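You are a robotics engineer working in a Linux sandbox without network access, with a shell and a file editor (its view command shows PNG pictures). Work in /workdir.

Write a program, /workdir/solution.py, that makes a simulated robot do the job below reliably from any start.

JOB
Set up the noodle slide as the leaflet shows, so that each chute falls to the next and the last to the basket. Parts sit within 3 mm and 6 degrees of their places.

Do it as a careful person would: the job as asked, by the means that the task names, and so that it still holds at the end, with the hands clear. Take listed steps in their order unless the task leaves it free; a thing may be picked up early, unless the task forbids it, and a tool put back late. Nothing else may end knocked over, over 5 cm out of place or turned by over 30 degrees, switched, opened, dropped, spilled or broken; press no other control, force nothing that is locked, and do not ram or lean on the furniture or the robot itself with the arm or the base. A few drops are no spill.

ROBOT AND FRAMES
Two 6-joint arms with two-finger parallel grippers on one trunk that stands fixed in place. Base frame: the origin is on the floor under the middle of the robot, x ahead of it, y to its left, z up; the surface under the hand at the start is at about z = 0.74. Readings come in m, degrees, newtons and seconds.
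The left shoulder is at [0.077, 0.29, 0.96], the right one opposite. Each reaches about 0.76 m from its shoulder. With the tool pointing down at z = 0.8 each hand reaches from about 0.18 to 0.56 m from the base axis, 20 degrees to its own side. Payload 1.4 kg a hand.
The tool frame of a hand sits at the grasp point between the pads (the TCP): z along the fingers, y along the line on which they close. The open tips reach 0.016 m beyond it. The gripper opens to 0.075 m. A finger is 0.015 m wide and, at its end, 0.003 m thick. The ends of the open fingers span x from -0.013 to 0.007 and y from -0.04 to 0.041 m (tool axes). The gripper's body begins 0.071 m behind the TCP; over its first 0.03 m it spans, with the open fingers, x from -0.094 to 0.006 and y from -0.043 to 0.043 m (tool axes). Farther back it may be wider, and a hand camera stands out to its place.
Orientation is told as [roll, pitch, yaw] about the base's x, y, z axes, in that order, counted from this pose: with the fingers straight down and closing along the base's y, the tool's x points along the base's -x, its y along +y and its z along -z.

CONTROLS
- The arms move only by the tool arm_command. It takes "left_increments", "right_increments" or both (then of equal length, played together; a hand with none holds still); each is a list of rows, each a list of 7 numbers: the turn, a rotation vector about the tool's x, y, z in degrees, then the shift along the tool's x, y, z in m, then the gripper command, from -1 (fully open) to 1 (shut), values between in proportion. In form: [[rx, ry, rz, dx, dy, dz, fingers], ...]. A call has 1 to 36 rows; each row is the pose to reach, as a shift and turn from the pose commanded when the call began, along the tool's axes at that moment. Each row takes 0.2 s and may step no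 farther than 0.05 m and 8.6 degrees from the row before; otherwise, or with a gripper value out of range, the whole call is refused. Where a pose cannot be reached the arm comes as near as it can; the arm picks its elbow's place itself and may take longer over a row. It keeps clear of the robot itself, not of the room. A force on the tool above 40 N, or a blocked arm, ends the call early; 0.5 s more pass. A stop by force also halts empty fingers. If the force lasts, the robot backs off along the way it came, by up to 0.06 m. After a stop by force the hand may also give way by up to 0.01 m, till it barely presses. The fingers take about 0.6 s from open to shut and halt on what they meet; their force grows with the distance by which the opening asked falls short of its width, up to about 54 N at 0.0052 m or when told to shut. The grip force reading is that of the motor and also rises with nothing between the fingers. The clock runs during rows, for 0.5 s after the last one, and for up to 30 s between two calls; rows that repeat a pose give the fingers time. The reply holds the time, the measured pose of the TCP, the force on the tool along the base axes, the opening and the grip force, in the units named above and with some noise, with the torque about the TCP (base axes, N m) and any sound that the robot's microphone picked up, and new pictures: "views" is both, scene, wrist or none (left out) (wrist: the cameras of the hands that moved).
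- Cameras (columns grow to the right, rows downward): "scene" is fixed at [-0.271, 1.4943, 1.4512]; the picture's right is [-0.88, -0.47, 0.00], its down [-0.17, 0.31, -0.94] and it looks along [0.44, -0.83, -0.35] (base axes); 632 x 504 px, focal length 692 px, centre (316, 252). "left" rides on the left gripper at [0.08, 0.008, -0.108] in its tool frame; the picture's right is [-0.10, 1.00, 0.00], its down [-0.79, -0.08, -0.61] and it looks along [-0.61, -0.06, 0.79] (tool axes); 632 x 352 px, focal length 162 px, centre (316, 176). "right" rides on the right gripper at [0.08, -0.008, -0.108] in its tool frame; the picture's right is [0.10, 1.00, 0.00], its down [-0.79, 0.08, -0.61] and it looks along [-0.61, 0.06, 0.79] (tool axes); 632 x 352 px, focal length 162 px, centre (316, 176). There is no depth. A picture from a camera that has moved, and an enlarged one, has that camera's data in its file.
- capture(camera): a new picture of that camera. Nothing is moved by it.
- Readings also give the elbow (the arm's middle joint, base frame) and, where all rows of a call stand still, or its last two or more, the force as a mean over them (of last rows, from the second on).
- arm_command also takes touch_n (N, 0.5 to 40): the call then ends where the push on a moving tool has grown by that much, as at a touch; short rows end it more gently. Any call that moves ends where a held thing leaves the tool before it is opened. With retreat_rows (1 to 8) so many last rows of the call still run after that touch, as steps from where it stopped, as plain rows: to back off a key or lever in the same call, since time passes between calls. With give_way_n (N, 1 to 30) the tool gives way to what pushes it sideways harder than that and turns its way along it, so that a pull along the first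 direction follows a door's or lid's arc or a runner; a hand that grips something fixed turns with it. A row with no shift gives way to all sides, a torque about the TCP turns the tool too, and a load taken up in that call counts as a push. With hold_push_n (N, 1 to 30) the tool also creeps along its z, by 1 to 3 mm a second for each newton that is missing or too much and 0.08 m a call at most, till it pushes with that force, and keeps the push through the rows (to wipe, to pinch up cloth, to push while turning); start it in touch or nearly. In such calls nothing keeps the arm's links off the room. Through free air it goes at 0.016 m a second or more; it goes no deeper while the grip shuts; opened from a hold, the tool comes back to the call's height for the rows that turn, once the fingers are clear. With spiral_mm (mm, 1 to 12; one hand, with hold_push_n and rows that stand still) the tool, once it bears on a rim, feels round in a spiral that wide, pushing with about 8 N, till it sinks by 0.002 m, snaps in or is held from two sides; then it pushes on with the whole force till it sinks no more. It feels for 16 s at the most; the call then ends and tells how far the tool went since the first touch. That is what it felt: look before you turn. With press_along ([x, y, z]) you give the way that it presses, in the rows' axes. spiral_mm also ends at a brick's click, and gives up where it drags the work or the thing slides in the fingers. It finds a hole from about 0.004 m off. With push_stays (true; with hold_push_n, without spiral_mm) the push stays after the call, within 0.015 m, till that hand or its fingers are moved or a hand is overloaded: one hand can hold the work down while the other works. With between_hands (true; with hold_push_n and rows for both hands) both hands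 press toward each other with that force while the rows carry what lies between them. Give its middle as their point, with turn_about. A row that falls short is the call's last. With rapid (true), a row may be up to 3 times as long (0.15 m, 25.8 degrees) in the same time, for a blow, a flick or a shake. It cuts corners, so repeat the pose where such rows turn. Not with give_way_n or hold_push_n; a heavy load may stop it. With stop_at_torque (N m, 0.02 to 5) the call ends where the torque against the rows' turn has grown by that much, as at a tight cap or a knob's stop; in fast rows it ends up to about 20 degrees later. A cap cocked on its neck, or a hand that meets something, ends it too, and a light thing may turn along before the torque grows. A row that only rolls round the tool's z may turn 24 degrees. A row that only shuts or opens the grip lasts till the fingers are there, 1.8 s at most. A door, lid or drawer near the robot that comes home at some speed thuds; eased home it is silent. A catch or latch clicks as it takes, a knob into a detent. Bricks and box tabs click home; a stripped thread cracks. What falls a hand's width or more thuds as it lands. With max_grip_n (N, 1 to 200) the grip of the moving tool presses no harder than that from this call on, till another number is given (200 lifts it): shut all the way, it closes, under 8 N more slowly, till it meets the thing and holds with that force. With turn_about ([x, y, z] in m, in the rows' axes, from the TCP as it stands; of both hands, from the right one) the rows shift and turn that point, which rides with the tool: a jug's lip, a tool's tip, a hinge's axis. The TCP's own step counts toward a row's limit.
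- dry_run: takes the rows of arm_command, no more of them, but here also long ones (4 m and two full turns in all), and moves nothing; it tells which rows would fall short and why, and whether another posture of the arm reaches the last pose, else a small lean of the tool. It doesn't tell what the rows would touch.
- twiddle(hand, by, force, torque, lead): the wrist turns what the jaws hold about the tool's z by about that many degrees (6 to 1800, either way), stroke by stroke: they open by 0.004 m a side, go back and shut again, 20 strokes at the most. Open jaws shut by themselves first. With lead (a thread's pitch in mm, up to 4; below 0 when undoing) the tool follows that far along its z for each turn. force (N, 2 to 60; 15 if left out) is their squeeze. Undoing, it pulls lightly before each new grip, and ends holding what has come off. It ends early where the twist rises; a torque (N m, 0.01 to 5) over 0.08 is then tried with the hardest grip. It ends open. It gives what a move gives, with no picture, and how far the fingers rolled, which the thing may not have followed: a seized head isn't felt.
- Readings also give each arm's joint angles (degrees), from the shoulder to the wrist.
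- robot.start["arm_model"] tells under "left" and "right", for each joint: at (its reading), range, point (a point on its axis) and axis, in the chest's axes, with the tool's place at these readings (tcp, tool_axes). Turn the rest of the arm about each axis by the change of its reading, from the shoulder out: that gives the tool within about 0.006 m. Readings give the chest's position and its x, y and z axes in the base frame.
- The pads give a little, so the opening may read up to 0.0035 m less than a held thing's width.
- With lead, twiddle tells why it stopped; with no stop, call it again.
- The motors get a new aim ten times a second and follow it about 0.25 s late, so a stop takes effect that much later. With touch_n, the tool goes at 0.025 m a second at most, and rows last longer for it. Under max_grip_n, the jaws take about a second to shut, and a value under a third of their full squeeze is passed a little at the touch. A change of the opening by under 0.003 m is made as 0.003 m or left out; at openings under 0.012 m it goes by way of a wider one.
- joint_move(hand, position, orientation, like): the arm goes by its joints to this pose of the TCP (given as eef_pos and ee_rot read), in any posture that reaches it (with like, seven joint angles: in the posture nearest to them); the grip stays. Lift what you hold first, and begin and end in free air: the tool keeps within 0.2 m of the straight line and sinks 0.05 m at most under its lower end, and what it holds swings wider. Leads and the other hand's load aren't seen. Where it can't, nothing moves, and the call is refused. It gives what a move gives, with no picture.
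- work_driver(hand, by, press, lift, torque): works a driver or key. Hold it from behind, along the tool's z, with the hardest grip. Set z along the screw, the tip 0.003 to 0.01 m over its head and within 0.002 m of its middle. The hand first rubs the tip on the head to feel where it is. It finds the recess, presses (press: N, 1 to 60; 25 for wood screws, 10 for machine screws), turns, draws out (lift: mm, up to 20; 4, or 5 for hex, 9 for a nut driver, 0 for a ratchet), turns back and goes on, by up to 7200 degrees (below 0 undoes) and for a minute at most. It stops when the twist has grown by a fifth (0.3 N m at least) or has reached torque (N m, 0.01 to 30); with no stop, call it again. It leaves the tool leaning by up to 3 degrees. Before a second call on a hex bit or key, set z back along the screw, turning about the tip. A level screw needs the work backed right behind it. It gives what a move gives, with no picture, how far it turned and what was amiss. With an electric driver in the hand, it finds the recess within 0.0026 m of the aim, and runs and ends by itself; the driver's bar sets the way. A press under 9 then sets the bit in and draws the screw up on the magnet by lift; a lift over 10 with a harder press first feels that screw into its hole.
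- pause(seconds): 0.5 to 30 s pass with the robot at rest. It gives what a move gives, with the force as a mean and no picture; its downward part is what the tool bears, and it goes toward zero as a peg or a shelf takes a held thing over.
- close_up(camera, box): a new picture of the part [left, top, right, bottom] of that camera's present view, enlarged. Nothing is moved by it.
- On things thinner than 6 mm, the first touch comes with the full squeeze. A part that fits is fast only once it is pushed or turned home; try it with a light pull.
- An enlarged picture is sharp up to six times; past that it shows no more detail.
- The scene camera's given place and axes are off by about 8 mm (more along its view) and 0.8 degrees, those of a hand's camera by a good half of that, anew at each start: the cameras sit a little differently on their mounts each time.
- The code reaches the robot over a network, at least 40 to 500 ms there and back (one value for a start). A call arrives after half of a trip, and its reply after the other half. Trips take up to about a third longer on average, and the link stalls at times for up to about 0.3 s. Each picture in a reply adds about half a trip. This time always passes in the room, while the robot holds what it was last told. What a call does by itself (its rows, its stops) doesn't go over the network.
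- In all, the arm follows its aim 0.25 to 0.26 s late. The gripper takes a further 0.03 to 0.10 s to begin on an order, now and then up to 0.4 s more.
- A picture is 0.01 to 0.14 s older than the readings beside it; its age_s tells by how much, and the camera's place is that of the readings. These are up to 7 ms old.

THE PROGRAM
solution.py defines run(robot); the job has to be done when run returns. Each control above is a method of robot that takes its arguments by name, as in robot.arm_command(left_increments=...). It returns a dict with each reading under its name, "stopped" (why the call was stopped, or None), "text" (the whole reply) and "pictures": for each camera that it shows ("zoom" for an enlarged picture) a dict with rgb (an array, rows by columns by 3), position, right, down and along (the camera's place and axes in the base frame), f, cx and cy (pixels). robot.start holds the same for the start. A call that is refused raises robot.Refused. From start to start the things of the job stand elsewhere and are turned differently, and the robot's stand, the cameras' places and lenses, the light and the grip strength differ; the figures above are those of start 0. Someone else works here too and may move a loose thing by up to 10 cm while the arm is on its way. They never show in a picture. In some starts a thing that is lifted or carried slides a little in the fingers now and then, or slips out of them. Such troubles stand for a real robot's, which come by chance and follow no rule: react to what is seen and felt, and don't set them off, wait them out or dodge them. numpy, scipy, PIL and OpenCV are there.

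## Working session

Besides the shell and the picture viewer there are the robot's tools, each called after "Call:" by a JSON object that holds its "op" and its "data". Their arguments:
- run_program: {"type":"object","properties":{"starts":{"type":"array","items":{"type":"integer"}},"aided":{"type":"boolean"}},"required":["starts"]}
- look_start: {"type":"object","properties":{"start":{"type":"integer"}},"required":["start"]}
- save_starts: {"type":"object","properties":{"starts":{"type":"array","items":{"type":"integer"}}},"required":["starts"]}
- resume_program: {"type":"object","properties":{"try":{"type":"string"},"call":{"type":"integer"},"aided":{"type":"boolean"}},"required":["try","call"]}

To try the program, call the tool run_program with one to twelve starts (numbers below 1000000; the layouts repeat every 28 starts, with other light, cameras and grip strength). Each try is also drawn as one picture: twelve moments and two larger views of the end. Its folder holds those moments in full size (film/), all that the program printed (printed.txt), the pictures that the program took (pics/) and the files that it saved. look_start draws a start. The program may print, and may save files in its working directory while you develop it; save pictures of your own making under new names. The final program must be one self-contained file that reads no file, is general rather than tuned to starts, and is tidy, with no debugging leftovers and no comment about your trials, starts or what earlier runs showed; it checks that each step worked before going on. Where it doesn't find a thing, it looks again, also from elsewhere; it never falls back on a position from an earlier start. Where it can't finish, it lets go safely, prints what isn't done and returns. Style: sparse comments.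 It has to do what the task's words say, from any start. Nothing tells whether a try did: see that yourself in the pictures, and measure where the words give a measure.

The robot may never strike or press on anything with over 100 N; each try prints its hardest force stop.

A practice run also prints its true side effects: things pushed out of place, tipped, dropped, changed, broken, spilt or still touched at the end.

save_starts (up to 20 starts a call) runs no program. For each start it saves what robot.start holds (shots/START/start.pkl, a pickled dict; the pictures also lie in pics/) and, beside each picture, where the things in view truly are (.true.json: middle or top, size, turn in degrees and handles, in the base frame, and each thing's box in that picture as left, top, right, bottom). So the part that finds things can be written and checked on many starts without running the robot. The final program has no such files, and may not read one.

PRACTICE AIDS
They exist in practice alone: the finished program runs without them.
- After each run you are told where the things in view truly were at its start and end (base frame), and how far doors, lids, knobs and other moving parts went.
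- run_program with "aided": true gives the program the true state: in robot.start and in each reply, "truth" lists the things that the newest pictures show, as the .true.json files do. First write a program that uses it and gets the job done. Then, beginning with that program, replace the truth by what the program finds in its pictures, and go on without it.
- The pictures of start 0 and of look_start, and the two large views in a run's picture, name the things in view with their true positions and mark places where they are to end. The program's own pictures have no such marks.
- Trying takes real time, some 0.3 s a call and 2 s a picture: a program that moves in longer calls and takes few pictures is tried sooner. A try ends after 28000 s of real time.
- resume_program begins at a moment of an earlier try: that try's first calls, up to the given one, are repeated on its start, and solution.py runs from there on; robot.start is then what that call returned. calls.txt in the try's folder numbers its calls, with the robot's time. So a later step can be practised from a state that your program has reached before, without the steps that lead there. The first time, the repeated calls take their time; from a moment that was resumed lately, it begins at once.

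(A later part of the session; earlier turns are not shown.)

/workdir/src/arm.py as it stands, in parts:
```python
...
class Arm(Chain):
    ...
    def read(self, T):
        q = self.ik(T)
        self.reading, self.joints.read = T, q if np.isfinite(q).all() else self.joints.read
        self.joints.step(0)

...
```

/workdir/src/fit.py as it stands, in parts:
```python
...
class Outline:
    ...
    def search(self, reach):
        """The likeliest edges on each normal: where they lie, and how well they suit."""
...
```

Call:
{"op": "run_program", "data": {"starts": [112,113,116,117,121,123,124,125], "aided": true}}

```text
start 112: the program ran to its end; ended at 3502 s after 1309 calls; force stops 0; side effects: none; picture: runs/034_start112/film.png
truly, at the start (base frame, m): noodle slide base middle [0.499, 0.03, 0.757], turned -91.0 degrees; post piece middle [0.439, -0.18, 0.776], turned -90.0 degrees; bamboo chute middle [0.459, 0.307, 0.77], turned -92.0 degrees; post piece middle [0.577, -0.424, 0.776], turned -47.0 degrees; post piece middle [0.439, -0.24, 0.776], turned -90.0 degrees; bamboo chute middle [0.532, 0.304, 0.77], turned -92.0 degrees; post piece middle [0.503, -0.171, 0.776], turned 114.0 degrees; post piece middle [0.439, -0.3, 0.776], turned -90.0 degrees; post piece middle [0.514, -0.267, 0.776], turned -131.0 degrees; bamboo chute middle [0.689, 0.356, 0.765], turned -10.0 degrees; dipping cup middle [0.445, -0.37, 0.77], turned -90.0 degrees; dipping cup middle [0.507, -0.432, 0.77], turned -90.0 degrees; noodle basket middle [0.555, 0.47, 0.764], turned -92.0 degrees; spring onion dish middle [0.47, 0.474, 0.757], turned -92.0 degrees; water pump middle [0.583, -0.19, 0.77], turned -90.0 degrees; riser pipe middle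 [0.592, -0.375, 0.848], turned -90.0 degrees
truly, at the end (base frame, m): noodle slide base middle [0.5, 0.03, 0.757], turned -91.0 degrees; post piece middle [0.528, 0.124, 0.793], turned -92.0 degrees; bamboo chute middle [0.431, 0.067, 0.837], turned -91.0 degrees; post piece middle [0.585, 0.028, 0.843], turned -1.0 degrees; post piece middle [0.431, 0.067, 0.793], turned -1.0 degrees; bamboo chute middle [0.529, 0.124, 0.887], turned 178.0 degrees; post piece middle [0.528, 0.124, 0.843], turned 88.0 degrees; post piece middle [0.585, 0.028, 0.793], turned -91.0 degrees; post piece middle [0.586, 0.027, 0.893], turned 179.0 degrees; bamboo chute middle [0.586, 0.027, 0.937], turned 89.0 degrees; dipping cup middle [0.507, -0.012, 0.779], turned -78.0 degrees; dipping cup middle [0.506, -0.084, 0.779], turned -55.0 degrees; noodle basket middle [0.429, -0.06, 0.765], turned 88.0 degrees; spring onion dish middle [0.509, 0.058, 0.766], turned -148.0 degrees; water pump middle [0.582, -0.092, 0.771], turned -92.0 degrees; riser pipe middle [0.582, -0.092, 0.886], turned -2.0 degrees
Not in place: spout

start 113: the program ran to its end; ended at 5245 s after 2121 calls; force stops 0; side effects: none; picture: runs/034_start113/film.png
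truly, at the start (base frame, m): noodle slide base middle [0.484, 0.134, 0.757], turned 169.0 degrees; post piece middle [0.439, -0.08, 0.776], turned -90.0 degrees; bamboo chute middle [0.457, 0.403, 0.77], turned -91.0 degrees; post piece middle [0.584, -0.351, 0.776], turned -109.0 degrees; post piece middle [0.439, -0.14, 0.776], turned -90.0 degrees; bamboo chute middle [0.531, 0.402, 0.77], turned -91.0 degrees; post piece middle [0.493, -0.067, 0.776], turned -65.0 degrees; post piece middle [0.439, -0.2, 0.776], turned -90.0 degrees; post piece middle [0.515, -0.238, 0.776], turned -122.0 degrees; bamboo chute middle [0.605, 0.401, 0.77], turned -91.0 degrees; dipping cup middle [0.445, -0.27, 0.77], turned -90.0 degrees; dipping cup middle [0.507, -0.332, 0.77], turned -90.0 degrees; noodle basket middle [0.548, 0.569, 0.764], turned -91.0 degrees; spring onion dish middle [0.463, 0.57, 0.757], turned -91.0 degrees; water pump middle [0.583, -0.09, 0.77], turned -90.0 degrees; riser pipe middle [0.592, -0.275, 0.848], turned -90.0 degrees
truly, at the end (base frame, m): noodle slide base middle [0.485, 0.135, 0.757], turned 169.0 degrees; post piece middle [0.573, 0.092, 0.793], turned -11.0 degrees; bamboo chute middle [0.573, 0.091, 0.887], turned 79.0 degrees; post piece middle [0.469, 0.052, 0.893], turned -101.0 degrees; post piece middle [0.468, 0.052, 0.793], turned -101.0 degrees; bamboo chute middle [0.534, 0.196, 0.837], turned 169.0 degrees; post piece middle [0.533, 0.197, 0.793], turned -101.0 degrees; post piece middle [0.573, 0.091, 0.843], turned -11.0 degrees; post piece middle [0.468, 0.052, 0.843], turned -11.0 degrees; bamboo chute middle [0.468, 0.052, 0.937], turned -11.0 degrees; dipping cup middle [0.443, 0.137, 0.779], turned -35.0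 degrees; dipping cup middle [0.375, 0.15, 0.779], turned -55.0 degrees; noodle basket middle [0.412, 0.222, 0.765], turned 169.0 degrees; spring onion dish middle [0.511, 0.122, 0.766], turned -118.0 degrees; water pump middle [0.351, 0.076, 0.771], turned -11.0 degrees; riser pipe middle [0.568, -0.414, 0.748], turned 71.0 degrees
Not in place: riser, spout

start 116: the program ran to its end; ended at 2586 s after 1055 calls; force stops 0; side effects: none; picture: runs/034_start116/film.png
truly, at the start (base frame, m): noodle slide base middle [0.5, 0.029, 0.757], turned -94.0 degrees; post piece middle [0.439, -0.18, 0.776], turned -90.0 degrees; bamboo chute middle [0.443, 0.306, 0.77], turned -90.0 degrees; post piece middle [0.528, -0.175, 0.776], turned -114.0 degrees; post piece middle [0.439, -0.24, 0.776], turned -90.0 degrees; bamboo chute middle [0.517, 0.306, 0.77], turned -90.0 degrees; post piece middle [0.495, -0.278, 0.776], turned 93.0 degrees; post piece middle [0.439, -0.3, 0.776], turned -90.0 degrees; post piece middle [0.648, -0.335, 0.771], turned 5.0 degrees; bamboo chute middle [0.648, 0.411, 0.765], turned -44.0 degrees; dipping cup middle [0.445, -0.37, 0.77], turned -90.0 degrees; dipping cup middle [0.533, -0.365, 0.77], turned 169.0 degrees; noodle basket middle [0.532, 0.473, 0.764], turned -90.0 degrees; spring onion dish middle [0.447, 0.473, 0.757], turned -90.0 degrees; water pump middle [0.559, -0.256, 0.77], turned 78.0 degrees; riser pipe middle [0.592, -0.375, 0.848], turned -90.0 degrees
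truly, at the end (base frame, m): noodle slide base middle [0.5, 0.029, 0.757], turned -94.0 degrees; post piece middle [0.531, 0.122, 0.793], turned -94.0 degrees; bamboo chute middle [0.532, 0.121, 0.887], turned 177.0 degrees; post piece middle [0.586, 0.024, 0.893], turned 177.0 degrees; post piece middle [0.433, 0.068, 0.793], turned -3.0 degrees; bamboo chute middle [0.586, 0.024, 0.937], turned 87.0 degrees; post piece middle [0.531, 0.122, 0.843], turned 86.0 degrees; post piece middle [0.585, 0.024, 0.843], turned -93.0 degrees; post piece middle [0.585, 0.024, 0.793], turned 87.0 degrees; bamboo chute middle [0.433, 0.068, 0.837], turned -93.0 degrees; dipping cup middle [0.507, -0.013, 0.779], turned -39.0 degrees; dipping cup middle [0.503, -0.083, 0.779], turned -150.0 degrees; noodle basket middle [0.424, -0.057, 0.765], turned 86.0 degrees; spring onion dish middle [0.509, 0.055, 0.766], turned -151.0 degrees; water pump middle [0.578, -0.095, 0.771], turned 86.0 degrees; riser pipe middle [0.579, -0.095, 0.886], turned -4.0 degrees

start 117: the program ran to its end; ended at 2623 s after 1144 calls; force stops 0; side effects: none; picture: runs/034_start117/film.png
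truly, at the start (base frame, m): noodle slide base middle [0.494, 0.039, 0.757], turned -90.0 degrees; post piece middle [0.439, -0.18, 0.776], turned -90.0 degrees; bamboo chute middle [0.443, 0.306, 0.77], turned -90.0 degrees; post piece middle [0.529, -0.19, 0.776], turned -177.0 degrees; post piece middle [0.439, -0.24, 0.776], turned -90.0 degrees; bamboo chute middle [0.517, 0.306, 0.77], turned -90.0 degrees; post piece middle [0.493, -0.246, 0.776], turned -169.0 degrees; post piece middle [0.439, -0.3, 0.776], turned -90.0 degrees; post piece middle [0.503, -0.3, 0.776], turned -90.0 degrees; bamboo chute middle [0.596, 0.378, 0.77], turned 92.0 degrees; dipping cup middle [0.445, -0.37, 0.77], turned -90.0 degrees; dipping cup middle [0.507, -0.432, 0.77], turned -90.0 degrees; noodle basket middle [0.532, 0.473, 0.764], turned -90.0 degrees; spring onion dish middle [0.447, 0.473, 0.757], turned -90.0 degrees; water pump middle [0.594, -0.208, 0.77], turned -76.0 degrees; riser pipe middle [0.592, -0.375, 0.848], turned -90.0 degrees
truly, at the end (base frame, m): noodle slide base middle [0.495, 0.04, 0.757], turned -90.0 degrees; post piece middle [0.52, 0.135, 0.793], turned 1.0 degrees; bamboo chute middle [0.521, 0.135, 0.887], turned -179.0 degrees; post piece middle [0.581, 0.04, 0.893], turned -180.0 degrees; post piece middle [0.58, 0.04, 0.793], turned -90.0 degrees; bamboo chute middle [0.425, 0.075, 0.837], turned -90.0 degrees; post piece middle [0.52, 0.135, 0.843], turned -89.0 degrees; post piece middle [0.425, 0.074, 0.793], turned -90.0 degrees; post piece middle [0.581, 0.04, 0.843], turned -90.0 degrees; bamboo chute middle [0.581, 0.04, 0.937], turned 90.0 degrees; dipping cup middle [0.505, -0.072, 0.779], turned 108.0 degrees; dipping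 cup middle [0.505, -0.001, 0.779], turned -79.0 degrees; noodle basket middle [0.427, -0.052, 0.765], turned 90.0 degrees; spring onion dish middle [0.503, 0.068, 0.766], turned -26.0 degrees; water pump middle [0.582, -0.08, 0.771], turned 90.0 degrees; riser pipe middle [0.582, -0.079, 0.886], turned 0.0 degrees

start 121: the program ran to its end; ended at 3490 s after 1534 calls; force stops 1, the hardest at 40 N; side effects: none; picture: runs/034_start121/film.png
truly, at the start (base frame, m): noodle slide base middle [0.512, 0.074, 0.757], turned -91.0 degrees; post piece middle [0.439, -0.13, 0.776], turned -90.0 degrees; bamboo chute middle [0.443, 0.356, 0.77], turned -90.0 degrees; post piece middle [0.493, -0.115, 0.776], turned 153.0 degrees; post piece middle [0.439, -0.19, 0.776], turned -90.0 degrees; bamboo chute middle [0.517, 0.356, 0.77], turned -90.0 degrees; post piece middle [0.503, -0.19, 0.776], turned -90.0 degrees; post piece middle [0.439, -0.25, 0.776], turned -90.0 degrees; post piece middle [0.503, -0.25, 0.776], turned -90.0 degrees; bamboo chute middle [0.613, 0.375, 0.77], turned 103.0 degrees; dipping cup middle [0.445, -0.32, 0.77], turned -90.0 degrees; dipping cup middle [0.519, -0.324, 0.77], turned 71.0 degrees; noodle basket middle [0.532, 0.523, 0.764], turned -90.0 degrees; spring onion dish middle [0.447, 0.523, 0.757], turned -90.0 degrees; water pump middle [0.583, -0.14, 0.77], turned -90.0 degrees; riser pipe middle [0.592, -0.325, 0.848], turned -90.0 degrees
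truly, at the end (base frame, m): noodle slide base middle [0.513, 0.074, 0.757], turned -91.0 degrees; post piece middle [0.444, 0.111, 0.793], turned -1.0 degrees; bamboo chute middle [0.541, 0.168, 0.887], turned 178.0 degrees; post piece middle [0.541, 0.168, 0.843], turned 178.0 degrees; post piece middle [0.54, 0.168, 0.793], turned -92.0 degrees; bamboo chute middle [0.444, 0.111, 0.837], turned -91.0 degrees; post piece middle [0.598, 0.071, 0.843], turned -2.0 degrees; post piece middle [0.598, 0.071, 0.793], turned -92.0 degrees; post piece middle [0.598, 0.071, 0.893], turned -92.0 degrees; bamboo chute middle [0.598, 0.071, 0.937], turned 88.0 degrees; dipping cup middle [0.52, 0.032, 0.779], turned -62.0 degrees; dipping cup middle [0.517, -0.037, 0.779], turned 145.0 degrees; noodle basket middle [0.441, -0.014, 0.765], turned 88.0 degrees; spring onion dish middle [0.522, 0.101, 0.766], turned -22.0 degrees; water pump middle [0.595, -0.049, 0.771], turned 89.0 degrees; riser pipe middle [0.59, 0.035, 0.785], turned -106.0 degrees
Not in place: riser, spout

start 123: the program ran to its end; ended at 2513 s after 1010 calls; force stops 0; side effects: none; picture: runs/034_start123/film.png
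truly, at the start (base frame, m): noodle slide base middle [0.498, 0.027, 0.757], turned -90.0 degrees; post piece middle [0.436, -0.181, 0.776], turned -90.0 degrees; bamboo chute middle [0.443, 0.306, 0.77], turned -90.0 degrees; post piece middle [0.584, -0.301, 0.776], turned -64.0 degrees; post piece middle [0.436, -0.241, 0.776], turned -90.0 degrees; bamboo chute middle [0.517, 0.306, 0.77], turned -90.0 degrees; post piece middle [0.511, -0.264, 0.776], turned 127.0 degrees; post piece middle [0.437, -0.301, 0.776], turned -90.0 degrees; post piece middle [0.514, -0.336, 0.776], turned -56.0 degrees; bamboo chute middle [0.591, 0.306, 0.77], turned -90.0 degrees; dipping cup middle [0.443, -0.371, 0.77], turned -90.0 degrees; dipping cup middle [0.506, -0.432, 0.77], turned -90.0 degrees; noodle basket middle [0.532, 0.473, 0.764], turned -90.0 degrees; spring onion dish middle [0.447, 0.473, 0.757], turned -90.0 degrees; water pump middle [0.58, -0.19, 0.77], turned -90.0 degrees; riser pipe middle [0.59, -0.375, 0.848], turned -90.0 degrees
truly, at the end (base frame, m): noodle slide base middle [0.498, 0.027, 0.757], turned -90.0 degrees; post piece middle [0.584, 0.026, 0.893], turned 179.0 degrees; bamboo chute middle [0.524, 0.121, 0.887], turned 179.0 degrees; post piece middle [0.584, 0.026, 0.843], turned -1.0 degrees; post piece middle [0.429, 0.062, 0.793], turned -90.0 degrees; bamboo chute middle [0.584, 0.025, 0.937], turned 89.0 degrees; post piece middle [0.583, 0.026, 0.793], turned 180.0 degrees; post piece middle [0.524, 0.122, 0.843], turned -91.0 degrees; post piece middle [0.524, 0.122, 0.793], turned -90.0 degrees; bamboo chute middle [0.429, 0.063, 0.837], turned -90.0 degrees; dipping cup middle [0.506, -0.014, 0.779], turned -69.0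 degrees; dipping cup middle [0.505, -0.085, 0.779], turned -43.0 degrees; noodle basket middle [0.427, -0.064, 0.765], turned -90.0 degrees; spring onion dish middle [0.507, 0.055, 0.766], turned -156.0 degrees; water pump middle [0.583, -0.093, 0.771], turned -90.0 degrees; riser pipe middle [0.583, -0.092, 0.886], turned 0.0 degrees

start 124: the program ran to its end; ended at 2978 s after 1158 calls; force stops 0; side effects: none; picture: runs/034_start124/film.png
truly, at the start (base frame, m): noodle slide base middle [0.524, -0.023, 0.757], turned -90.0 degrees; post piece middle [0.44, -0.229, 0.776], turned -90.0 degrees; bamboo chute middle [0.443, 0.256, 0.77], turned -90.0 degrees; post piece middle [0.614, -0.33, 0.776], turned -10.0 degrees; post piece middle [0.44, -0.289, 0.776], turned -90.0 degrees; bamboo chute middle [0.517, 0.256, 0.77], turned -90.0 degrees; post piece middle [0.53, -0.275, 0.776], turned -170.0 degrees; post piece middle [0.44, -0.349, 0.776], turned -90.0 degrees; post piece middle [0.549, -0.369, 0.776], turned 38.0 degrees; bamboo chute middle [0.591, 0.256, 0.77], turned -90.0 degrees; dipping cup middle [0.445, -0.419, 0.77], turned -90.0 degrees; dipping cup middle [0.507, -0.481, 0.77], turned -90.0 degrees; noodle basket middle [0.532, 0.423, 0.764], turned -90.0 degrees; spring onion dish middle [0.447, 0.423, 0.757], turned -90.0 degrees; water pump middle [0.607, -0.239, 0.77], turned -180.0 degrees; riser pipe middle [0.592, -0.424, 0.848], turned -90.0 degrees
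truly, at the end (base frame, m): noodle slide base middle [0.525, -0.023, 0.757], turned -89.0 degrees; post piece middle [0.549, 0.072, 0.843], turned -91.0 degrees; bamboo chute middle [0.455, 0.011, 0.837], turned -88.0 degrees; post piece middle [0.61, -0.023, 0.893], turned -1.0 degrees; post piece middle [0.61, -0.022, 0.793], turned -90.0 degrees; bamboo chute middle [0.55, 0.072, 0.887], turned 179.0 degrees; post piece middle [0.549, 0.072, 0.793], turned -180.0 degrees; post piece middle [0.455, 0.011, 0.793], turned -89.0 degrees; post piece middle [0.61, -0.023, 0.843], turned 90.0 degrees; bamboo chute middle [0.61, -0.023, 0.937], turned 87.0 degrees; dipping cup middle [0.534, -0.134, 0.779], turned -57.0 degrees; dipping cup middle [0.533, -0.064, 0.779], turned -49.0 degrees; noodle basket middle [0.457, -0.115, 0.765], turned 90.0 degrees; spring onion dish middle [0.533, 0.003, 0.766], turned -174.0 degrees; water pump middle [0.612, -0.142, 0.771], turned 91.0 degrees; riser pipe middle [0.651, -0.01, 0.748], turned 0.0 degrees
Not in place: riser, spout

start 125: the program ran to its end; ended at 2040 s after 904 calls; force stops 0; side effects: none; picture: runs/034_start125/film.png
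truly, at the start (base frame, m): noodle slide base middle [0.505, -0.014, 0.757], turned -90.0 degrees; post piece middle [0.439, -0.23, 0.776], turned -90.0 degrees; bamboo chute middle [0.443, 0.256, 0.77], turned -90.0 degrees; post piece middle [0.582, -0.487, 0.776], turned -49.0 degrees; post piece middle [0.439, -0.29, 0.776], turned -90.0 degrees; bamboo chute middle [0.517, 0.256, 0.77], turned -90.0 degrees; post piece middle [0.491, -0.36, 0.776], turned 37.0 degrees; post piece middle [0.439, -0.35, 0.776], turned -90.0 degrees; post piece middle [0.542, -0.384, 0.776], turned 142.0 degrees; bamboo chute middle [0.684, 0.348, 0.758], turned -58.0 degrees; dipping cup middle [0.445, -0.42, 0.77], turned -90.0 degrees; dipping cup middle [0.507, -0.482, 0.77], turned -90.0 degrees; noodle basket middle [0.532, 0.423, 0.764], turned -90.0 degrees; spring onion dish middle [0.447, 0.423, 0.757], turned -90.0 degrees; water pump middle [0.523, -0.232, 0.77], turned 13.0 degrees; riser pipe middle [0.592, -0.425, 0.848], turned -90.0 degrees
truly, at the end (base frame, m): noodle slide base middle [0.506, -0.014, 0.757], turned -90.0 degrees; post piece middle [0.53, 0.082, 0.843], turned 1.0 degrees; bamboo chute middle [0.531, 0.081, 0.887], turned -179.0 degrees; post piece middle [0.78, -0.35, 0.754], turned 32.0 degrees; post piece middle [0.591, -0.013, 0.843], turned -89.0 degrees; bamboo chute middle [0.435, 0.021, 0.837], turned -90.0 degrees; post piece middle [0.53, 0.082, 0.793], turned 1.0 degrees; post piece middle [0.435, 0.021, 0.793], turned -89.0 degrees; post piece middle [0.591, -0.013, 0.793], turned -179.0 degrees; bamboo chute middle [0.684, 0.348, 0.758], turned -58.0 degrees; dipping cup middle [0.513, -0.055, 0.779], turned -72.0 degrees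; dipping cup middle [0.513, -0.127, 0.779], turned 86.0 degrees; noodle basket middle [0.436, -0.106, 0.765], turned 90.0 degrees; spring onion dish middle [0.513, 0.013, 0.766], turned -144.0 degrees; water pump middle [0.592, -0.134, 0.771], turned 90.0 degrees; riser pipe middle [0.592, -0.425, 0.848], turned -90.0 degrees
Not in place: post, highest chute, riser, spout
```

```bash
cd /workdir; for s in 112 113 116 117 121 123 124 125; do echo "== $s"; W=75 N=26 ./lg 034:$s 0 9999 'DROP [a-z]|SETB|GONE|Error|NOTE' | grep -v dropped| sed 's/SETBACK //; s/np.str_//g' | tr '\n' ';'; echo; done
```

```text
== 112
61 the pump is not seen clearly ;131 the place is out of reach ;362 DROP cup (539 -299 853 y15 t10);363 NOTE None ['heard: thud'];963 DROP riser (603 -280 813 y32 t4);964 NOTE None ['heard: thud'];1091 DROP spout (675 -258 880 y81 t6);1092 NOTE None ['heard: thud'];1123 no spout within reach ;1153 no spout within reach ;1183 no spout within reach ;1213 no spout within reach ;1243 no spout within reach ;1273 no spout within reach ;
== 113
65 DROP pump (553 -65 844 y102 t1);224 the pump is not seated ;403 the pump is not seated ;576 the pump is not seated ;693 the pump is not seated ;863 the pump is not seated ;1047 the pump does not go in ;1166 the pump is not seated ;1345 the pump does not go in ;1693 DROP post (465 -96 848 y-3 t1);1694 NOTE None ['heard: thud'];2053 DROP riser (548 -285 792 y-0 t5);2055 NOTE None ['heard: thud'];2085 no riser within reach ;
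== 116
151 DROP cup (493 -287 866 y17 t1);396 DROP post (582 -88 849 y26 t10);479 DROP chute (487 253 873 y-88 t3);757 the post is not where it was ;
== 117
67 DROP pump (580 -107 833 y96 t2);162 the pump is not seated ;384 DROP cup (521 -172 865 y27 t3);1010 DROP spout (595 -258 919 y98 t6);1011 NOTE None ['heard: thud'];
== 121
67 DROP pump (581 -95 814 y94 t2);293 the pump does not go in ;416 the pump does not go in ;426 NOTE stopped in row 8 (right hand): the force on the tool passed its li;426 stopped in row 8 (right hand): the force on the tool passed its;607 the pump does not go in ;696 the pump is not seated ;1362 DROP riser (616 -214 869 y39 t5);1365 the arm fell short ;1366 the arm fell short ;1367 the arm fell short ;1377 NOTE stopped in row 10 (right hand): the held thing left the tool; the;1377 stopped in row 10 (right hand): the held thing left the tool; ;1408 no riser within reach ;1438 no riser within reach ;1468 no riser within reach ;1498 no riser within reach ;1528 no riser within reach ;
== 123
113 DROP basket (542 207 841 y9 t9);377 DROP post (466 -118 857 y-4 t4);378 NOTE None ['heard: thud'];492 the chute is not seen clearly ;663 DROP chute (484 345 807 y-92 t1);
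== 124
164 DROP basket (499 444 863 y87 t2);165 NOTE None ['heard: thud'];283 the cup is not seen clearly ;360 NOTE stopped in row 7 (left hand): the held thing left the tool; the co;360 stopped in row 7 (left hand): the held thing left the tool; the;709 DROP chute (579 212 872 y-124 t2);903 the hand does not come to the place ;971 the riser is not seated ;1002 no riser within reach ;1032 no riser within reach ;1062 no riser within reach ;1092 no riser within reach ;1122 no riser within reach ;
== 125
289 DROP post (456 -212 869 y1 t0);290 NOTE None ['heard: thud'];450 DROP chute (440 240 870 y-90 t1);451 NOTE None ['heard: thud'];572 DROP post (619 -519 881 y33 t11);573 NOTE None ['heard: thud'];687 no post within reach ;718 no post within reach ;748 no post within reach ;778 no post within reach ;808 no post within reach ;838 no post within reach ;868 no post within reach ;
```

```bash
cd /workdir && N=12 W=170 ./lg 034:124 345 400 'PICK|SETB|NOTE|put|find dish'; N=70 W=150 ./lg 034:124 880 1003 'PICK|SETB|put|close|gripped|in hand|measured|pressed|BLOCK|seated\? riser|snug|find riser|lookouts|blind|width'
```

```text
353 PICK 4 dish left 0.7 (436 431 747 y-4 t0) lean 29.93 45.0 False
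360 NOTE stopped in row 7 (left hand): the held thing left the tool; the commanded pose is now the measured one ['stopped in row 7 (left hand): the held thing left the to
360 SETBACK stopped in row 7 (left hand): the held thing left the tool; the commanded pose is now the measured one 
390 find dish 0.95(439 434 747 y-1 t1)* 0.48(524 332 745 y-1 t2) 0.40(448 329 745 y-0 t1)
392 PICK 4 dish left 0.7 (438 433 746 y-3 t0) lean 30.32 45.0 False
399 put dish slot 0.27
883 snug/proud 0.73 0.73 [0.3 -0.1 -0.1 -0.4 0.3 3.]
888 PICK 14 riser right 0.06 (599 -413 750 y3 t1) lean 61.03 15.0 False
890 close 0.77 118 [0. 2.1 -0.7 -0.5 0.6 0.6] (599 -411 749 y3 t1) ERR(-6 2 3 y2 t1/0)
893 width 13.7 15.0
894 gripped 0.75 [-0.1 0.5 -0.8 -0.9 0.1 -0.3] [1.1 1. 0.5 0.6 0.6 3.4]
895 put riser slot 0.21
896 lookouts 91 [0.33 1.] (np.float64(1.7), np.float64(1.0), np.float64(0.5), array([-343., 198., 56.]))
902 in hand [0.56 0.63 0.65] 3 0.87 SLID [-3.5 -1. -0.6 0.1 0.2 0.4]
902 measured 0.66/347 0.95/203 0.97/525 [0.3 0.3 0.2 0.2 0.2 1.9] ERR(-5 -5 -0 y2 t4/2)
903 SETBACK the hand does not come to the place 
904 put riser slot 0.31
906 lookouts 87 [0.33 1.] (np.float64(1.7), np.float64(1.0), np.float64(0.5), array([-343., 198., 56.]))
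912 in hand [0.74 0.69 0.67] 3 0.92 SLID [1.2 0.1 0.8 -0.1 -3. 0.1]
912 measured 0.67/355 0.95/223 0.99/548 [0.3 0.2 0.2 0.2 0.2 1.6] ERR(-5 -6 -0 y3 t2/7)
917 in hand [0.71 0.71 0.7] 3 0.86 [-0.2 -0. -0.1 0.1 0.2 -0.1]
917 measured 0.63/237 0.97/103 0.93/133 [0.3 0.3 0.2 0.2 0.2 1.4] ERR(-5 -5 -2 y3 t2/5)
929 in hand [0.74 0.69 0.68] 3 0.93 [-0.4 -0. -0.2 -0. 0.2 0.]
929 pressed [4. 2.9 8.4 0.3 -0.9 0.3] 8.49
929 BLOCKED [-0.27 -0.01] [0. 0.]
935 in hand [0.72 0.67 0.69] 3 0.86 [0. 0. 0.1 0. -0.6 -0.1]
935 measured 0.63/227 0.95/108 0.95/136 [0.3 0.3 0.2 0.2 0.2 1.4] ERR(-6 -5 -2 y3 t0/7)
945 in hand [0.74 0.71 0.69] 3 0.94 [-0.4 0.1 -0.2 0.1 -0.1 -0.1]
945 pressed [3.1 3.6 7.4 0.8 -0.7 -0.1] 7.47
948 in hand [0.74 0.69 0.65] 3 0.93 SLID [-0.1 -0.2 0.2 -0. -0.8 0.1]
948 measured 0.63/214 0.92/100 0.95/139 [0.4 0.3 0.3 0.2 0.3 1.8] ERR(-4 -4 -2 y5 t1/6)
948 pressed [4.4 2.3 9.1 0.9 -0.4 1.1] 9.24
948 BLOCKED [0.74 -0.26] [-0. 0.]
953 in hand [0.73 0.7 0.7] 3 0.93 SLID [0.2 -0.1 0.1 -0.1 -0.9 0.1]
953 measured 0.59/207 0.95/103 0.96/140 [0.4 0.4 0.3 0.3 0.3 2.] ERR(-3 -2 -5 y4 t1/8)
963 in hand [0.75 0.69 0.69] 3 0.94 [0.8 0.2 0.6 0.1 -0.4 -0.1]
963 pressed [7.1 2.6 5.3 0.2 -1.6 -0.1] 5.42
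966 in hand [0.77 0.7 0.68] 3 0.95 [0.6 0.1 0.4 0.1 -0.1 -0.1]
966 measured 0.66/197 0.89/100 0.93/146 [0.4 0.3 0.3 0.2 0.2 1.7] ERR(-3 -3 -4 y5 t2/7)
966 pressed [7.7 1.8 7.5 -0.3 -1.3 0.1] 7.63
971 snug/proud 0.16 0.16 [-0.3 0.2 1.4 -4.1 0.6 0.2]
971 SETBACK the riser is not seated 
1002 snug/proud 0.31 0.32 [0. 1.3 8.6 1.1 -0.1 0.3]
1002 find riser 0.83(631 -174 742 y1 t91)* 0.74(679 -219 746 y-85 t89) 0.64(851 202 747 y4 t91)
1002 SETBACK no riser within reach 
```

```bash
cd /workdir && N=14 W=150 ./lg 034:124 894 916 'rehearse|go|LAG'; cd tmp; python3 show.py 034:124 898 899 900 908 909 910 >/dev/null; grep -h -A12 "put riser slot" ../runs/032_*/log.txt | grep measured | cut -c1-120 | head -12
```

```text
895 go right 2 0.02 (617 -129 894 y48 t121)
896 go left 2 0.02 (321 -57 852 y-65 t126)
903 rehearse 22.0 [-12.6 2.1 18.4 0.4 1.6 0.1] False [0.2 0.3 1.4]
904 go left 2 0.02 (350 435 1173 y25 t105)
905 go right 1 0.02 (615 -130 899 y47 t125)
906 go left 2 0.02 (320 -58 852 y-65 t126)
913 rehearse 22.0 [-10.2 0.6 17.7 -0.2 0.9 0.7] False [-0.1 -0.3 1.4]
914 rehearse 16.5 [-0.3 0.5 17.7 -0.1 0. -0.2] True [0.6 0.5 1.2]
[699 p307 947s]   measured 0.86/400 0.94/165 0.98/507 [0.3 0.2 0.2 0.1 0.2 1.6] ERR(1 1 1 y-0 t2/2)
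[704 p310 953s]   measured 0.83/275 0.96/74 0.93/127 [0.4 0.3 0.2 0.1 0.2 1.6] ERR(2 1 1 y-0 t0/0)
[741 p325 1171s]   measured 0.94/615 0.96/310 0.96/763 [0.2 0.1 0.1 0.1 0.1 1.3] ERR(-0 -1 1 y1 t2/2)
[746 p328 1176s]   measured 0.92/441 0.98/169 0.96/366 [0.2 0.1 0.1 0.1 0.1 1.1] ERR(-0 -1 1 y0 t0/0)
[789 p342 1234s]   measured 0.84/345 0.96/287 0.97/514 [0.3 0.2 0.1 0.2 0.2 1.6] ERR(-1 -1 1 y0 t2/2)
[794 p345 1239s]   measured 0.81/222 0.99/158 0.95/211 [0.2 0.2 0.2 0.2 0.2 1.6] ERR(0 0 1 y-0 t0/0)
[711 p307 998s]   measured 0.85/351 0.99/234 0.97/622 [0.3 0.2 0.2 0.1 0.2 1.5] ERR(-1 -0 1 y1 t3/3)
[716 p310 1004s]   measured 0.85/260 0.96/140 0.93/262 [0.4 0.2 0.2 0.1 0.2 1.2] ERR(-1 -0 1 y0 t0/0)
[678 p299 938s]   measured 0.87/356 0.93/245 0.98/650 [0.3 0.2 0.2 0.1 0.2 1.3] ERR(1 -0 1 y0 t3/3)
[683 p302 944s]   measured 0.85/261 0.95/146 0.97/237 [0.3 0.2 0.2 0.1 0.2 1.3] ERR(0 -0 0 y0 t0/0)
[676 p315 1044s]   measured 0.92/343 0.98/261 0.99/582 [0.2 0.2 0.2 0.2 0.2 1.6] ERR(1 1 1 y-0 t3/3)
[681 p318 1049s]   measured 0.90/257 0.96/132 0.98/111 [0.2 0.2 0.2 0.2 0.3 1.5] ERR(1 1 1 y-0 t0/0)
```

View /workdir/tmp/a.png

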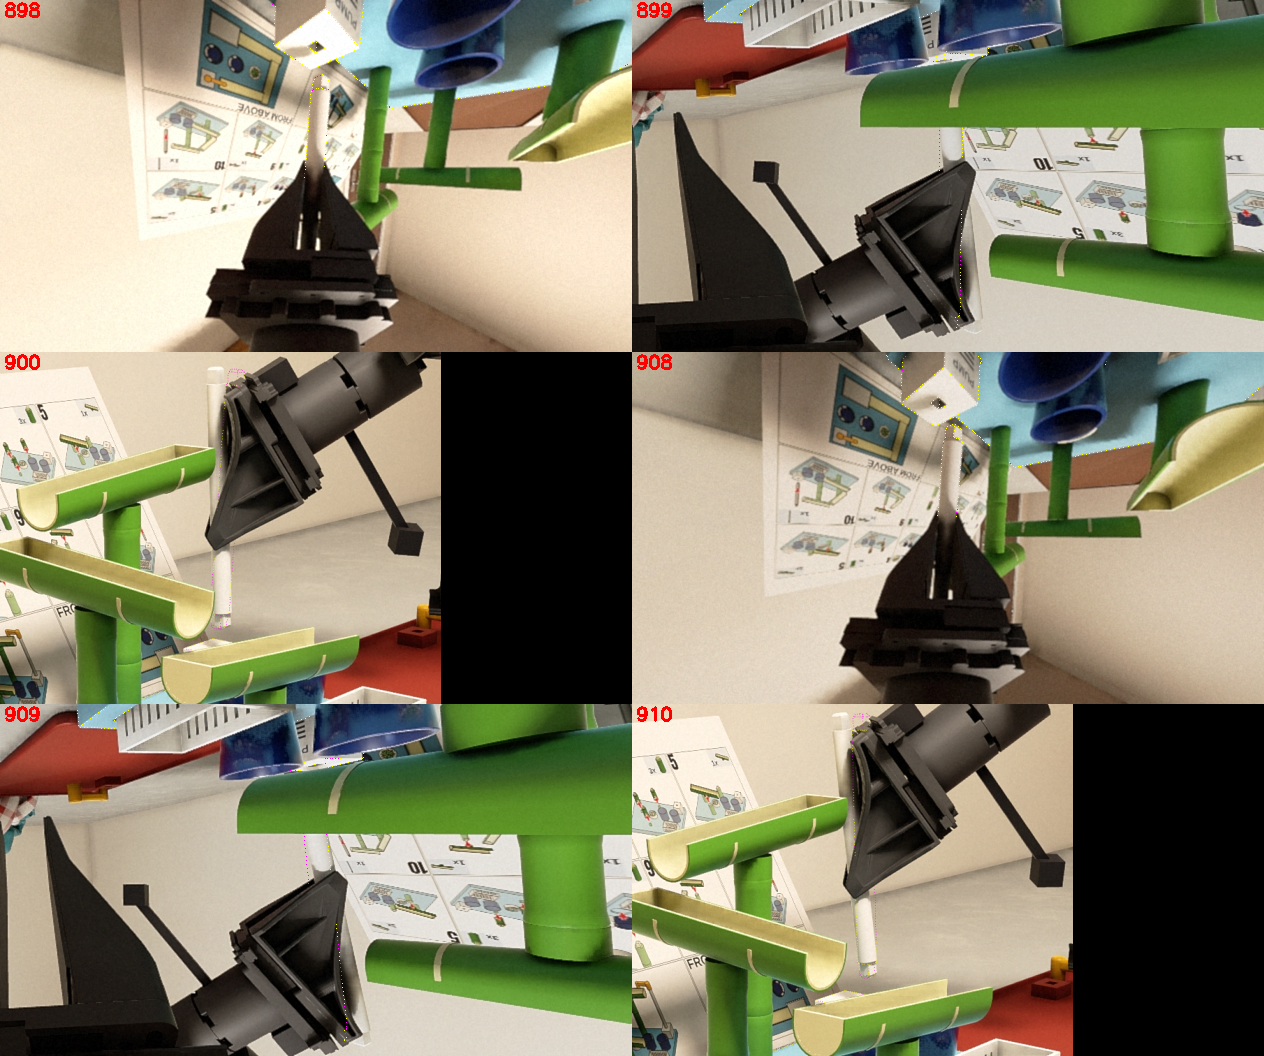

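```bash
cd /workdir && python3 - <<'E'
import glob,re,numpy as np,collections
R=collections.defaultdict(list); M=collections.defaultdict(list)
for d in sorted(glob.glob('runs/027_*')+glob.glob('runs/03[1-4]_*')):
    L=open(d+'/log.txt').read().split('\n'); last=None; kind=None
    for l in L:
        m=re.search(r'\] put (.*?) slot',l)
        if m: kind=m[1].split()[-1]; last=None
        if ' measured ' in l and kind: M[kind].append((float(l.split('measured')[1].split('/')[0]),d[5:],l.split()[0]))
        if ' pressed ' in l: last=[float(x) for x in re.findall(r'\[([^\]]*)\]',l)[-1].split()]+[float(l.split()[-1])]
        if (' seated? ' in l or 'not seated' in l) and last:
            R[kind].append((np.hypot(*last[:2]),last[-1],d[5:],l.split()[0])); last=None
for k,v in R.items():
    a=np.array([x[:2] for x in v]); print(k,len(v),'lat',np.percentile(a[:,0],[50,90,100]).round(1),'left',np.percentile(a[:,1],[50,90,100]).round(1),[(round(float(x[0]),1),x[1],x[2],x[3]) for x in v if x[0]>3.3 or x[1]>(6 if k in('post','chute','riser','spout') else 99)][:5])
for k,v in M.items():
    a=np.array([x[0] for x in v]); print(k,len(a),np.percentile(a,[1,5,25,50]).round(2),sorted({x[1] for x in v if x[0]<0.75})[:8])
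E
```

```text
Traceback (most recent call last):
  File "<stdin>", line 8, in <module>
ValueError: could not convert string to float: " one ['stopped in row 8 (right hand): the force on the tool passed its limit at 40 N (the readings are from after the stop); the commanded pose is now the "
```

```bash
cd /workdir && cat > tmp/st.py <<'E'
import glob,re,numpy as np,collections,sys
R=collections.defaultdict(list); M=collections.defaultdict(list)
for d in sorted(sum([glob.glob('/workdir/runs/%s_*'%a) for a in sys.argv[1:]],[])):
    L=open(d+'/log.txt').read().split('\n'); last=None; kind=None; d=d.split('/')[-1].replace('_start',':')
    for l in L:
        if 'NOTE' in l or 'SETBACK st' in l: continue
        m=re.search(r'\] put (.*?) slot',l)
        if m: kind=m[1].split()[-1]; last=None
        if ' measured ' in l and kind: M[kind].append((float(l.split('measured')[1].split('/')[0]),d,l.split()[0]))
        if ' pressed ' in l: last=[float(x) for x in re.findall(r'\[([^\]]*)\]',l)[-1].split()]+[float(l.split()[-1])]
        if 'BLOCKED' in l: last=None
        if (' seated? ' in l or 'not seated' in l) and last:
            R[kind].append((np.hypot(*last[:2]),last[-1],d,l.split()[0])); last=None
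for k,v in R.items():
    a=np.array([x[:2] for x in v]); print(k,len(v),'lat',np.percentile(a[:,0],[50,90,100]).round(1),'left',np.percentile(a[:,1],[50,90,100]).round(1),[(round(float(x[0]),1),x[1],x[2],x[3]) for x in v if x[0]>3.3 or x[1]>(6 if k in('post','chute','riser','spout') else 99)][:5])
for k,v in M.items():
    a=np.array([x[0] for x in v]); print(k,len(a),np.percentile(a,[1,5,25,50]).round(2),sorted({x[1] for x in v if x[0]<0.75})[:8])
E
python3 tmp/st.py 027 03[1-4]
```

```text
pump 45 lat [0.9 2.1 2.7] left [0.7 1.  1.3] []
basket 35 lat [1.2 1.9 2.1] left [0.5 0.6 0.8] []
cup 70 lat [0.9 1.6 6.7] left [0.5 0.8 3.9] [(6.7, 1.73, '034:112', '[498')]
dish 35 lat [0.8 1.6 1.9] left [0.5 0.7 0.8] []
post 207 lat [0.4 1.1 5.4] left [0.5 0.8 2.2] [(3.3, 1.93, '031:37', '[701'), (5.4, -3.96, '033:90', '[803'), (3.3, 0.57, '034:117', '[915')]
chute 100 lat [0.5 1.1 2. ] left [0.2 0.8 1.8] []
riser 22 lat [0.6 1.9 7.9] left [0.7 1.9 7.6] [(4.7, 2.82, '027:8', '[808'), (7.9, 7.63, '034:124', '[971')]
spout 18 lat [0.4 0.9 1.7] left [-0.2  0.3  1.1] []
pump 274 [0.68 0.79 0.89 0.92] ['033:91']
basket 108 [0.82 0.9  0.94 0.96] []
cup 213 [0.72 0.76 0.81 0.84] ['027:10', '027:8', '032:57', '033:92', '034:112', '034:113']
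dish 108 [0.68 0.77 0.83 0.87] ['033:91']
post 641 [0.73 0.8  0.88 0.92] ['027:10', '031:32', '032:67', '032:69', '033:86', '033:90', '034:112']
chute 316 [0.75 0.8  0.86 0.89] ['032:59']
riser 136 [0.44 0.63 0.8  0.84] ['032:59', '033:92', '033:96', '034:121', '034:124']
spout 61 [0.87 0.88 0.9  0.95] []
```

```bash
cd /workdir && ls && wc -l src/*.py && cat mk.sh
```

```text
lg
mk.sh
old
pics
runs
shots
sm
solution.py
src
start0
tmp
   176 src/arm.py
    40 src/colour.py
    54 src/dev.py
   328 src/fit.py
   641 src/job.py
   164 src/kin.py
   272 src/parts.py
   182 src/plan.py
   218 src/seek.py
   123 src/shape.py
    91 src/xa.py
    21 src/xp.py
  2310 total
#!/bin/sh
# mk.sh [final] : builds solution.py
cd /workdir/src
ALL="kin shape colour fit parts arm seek plan job"
if [ "$1" = final ]; then for n in $ALL; do cat $n.py; done | grep -v '#DBG' > ../solution.py
else for n in ${*:-$ALL} dev; do cat $n.py; done > ../solution.py; fi
```

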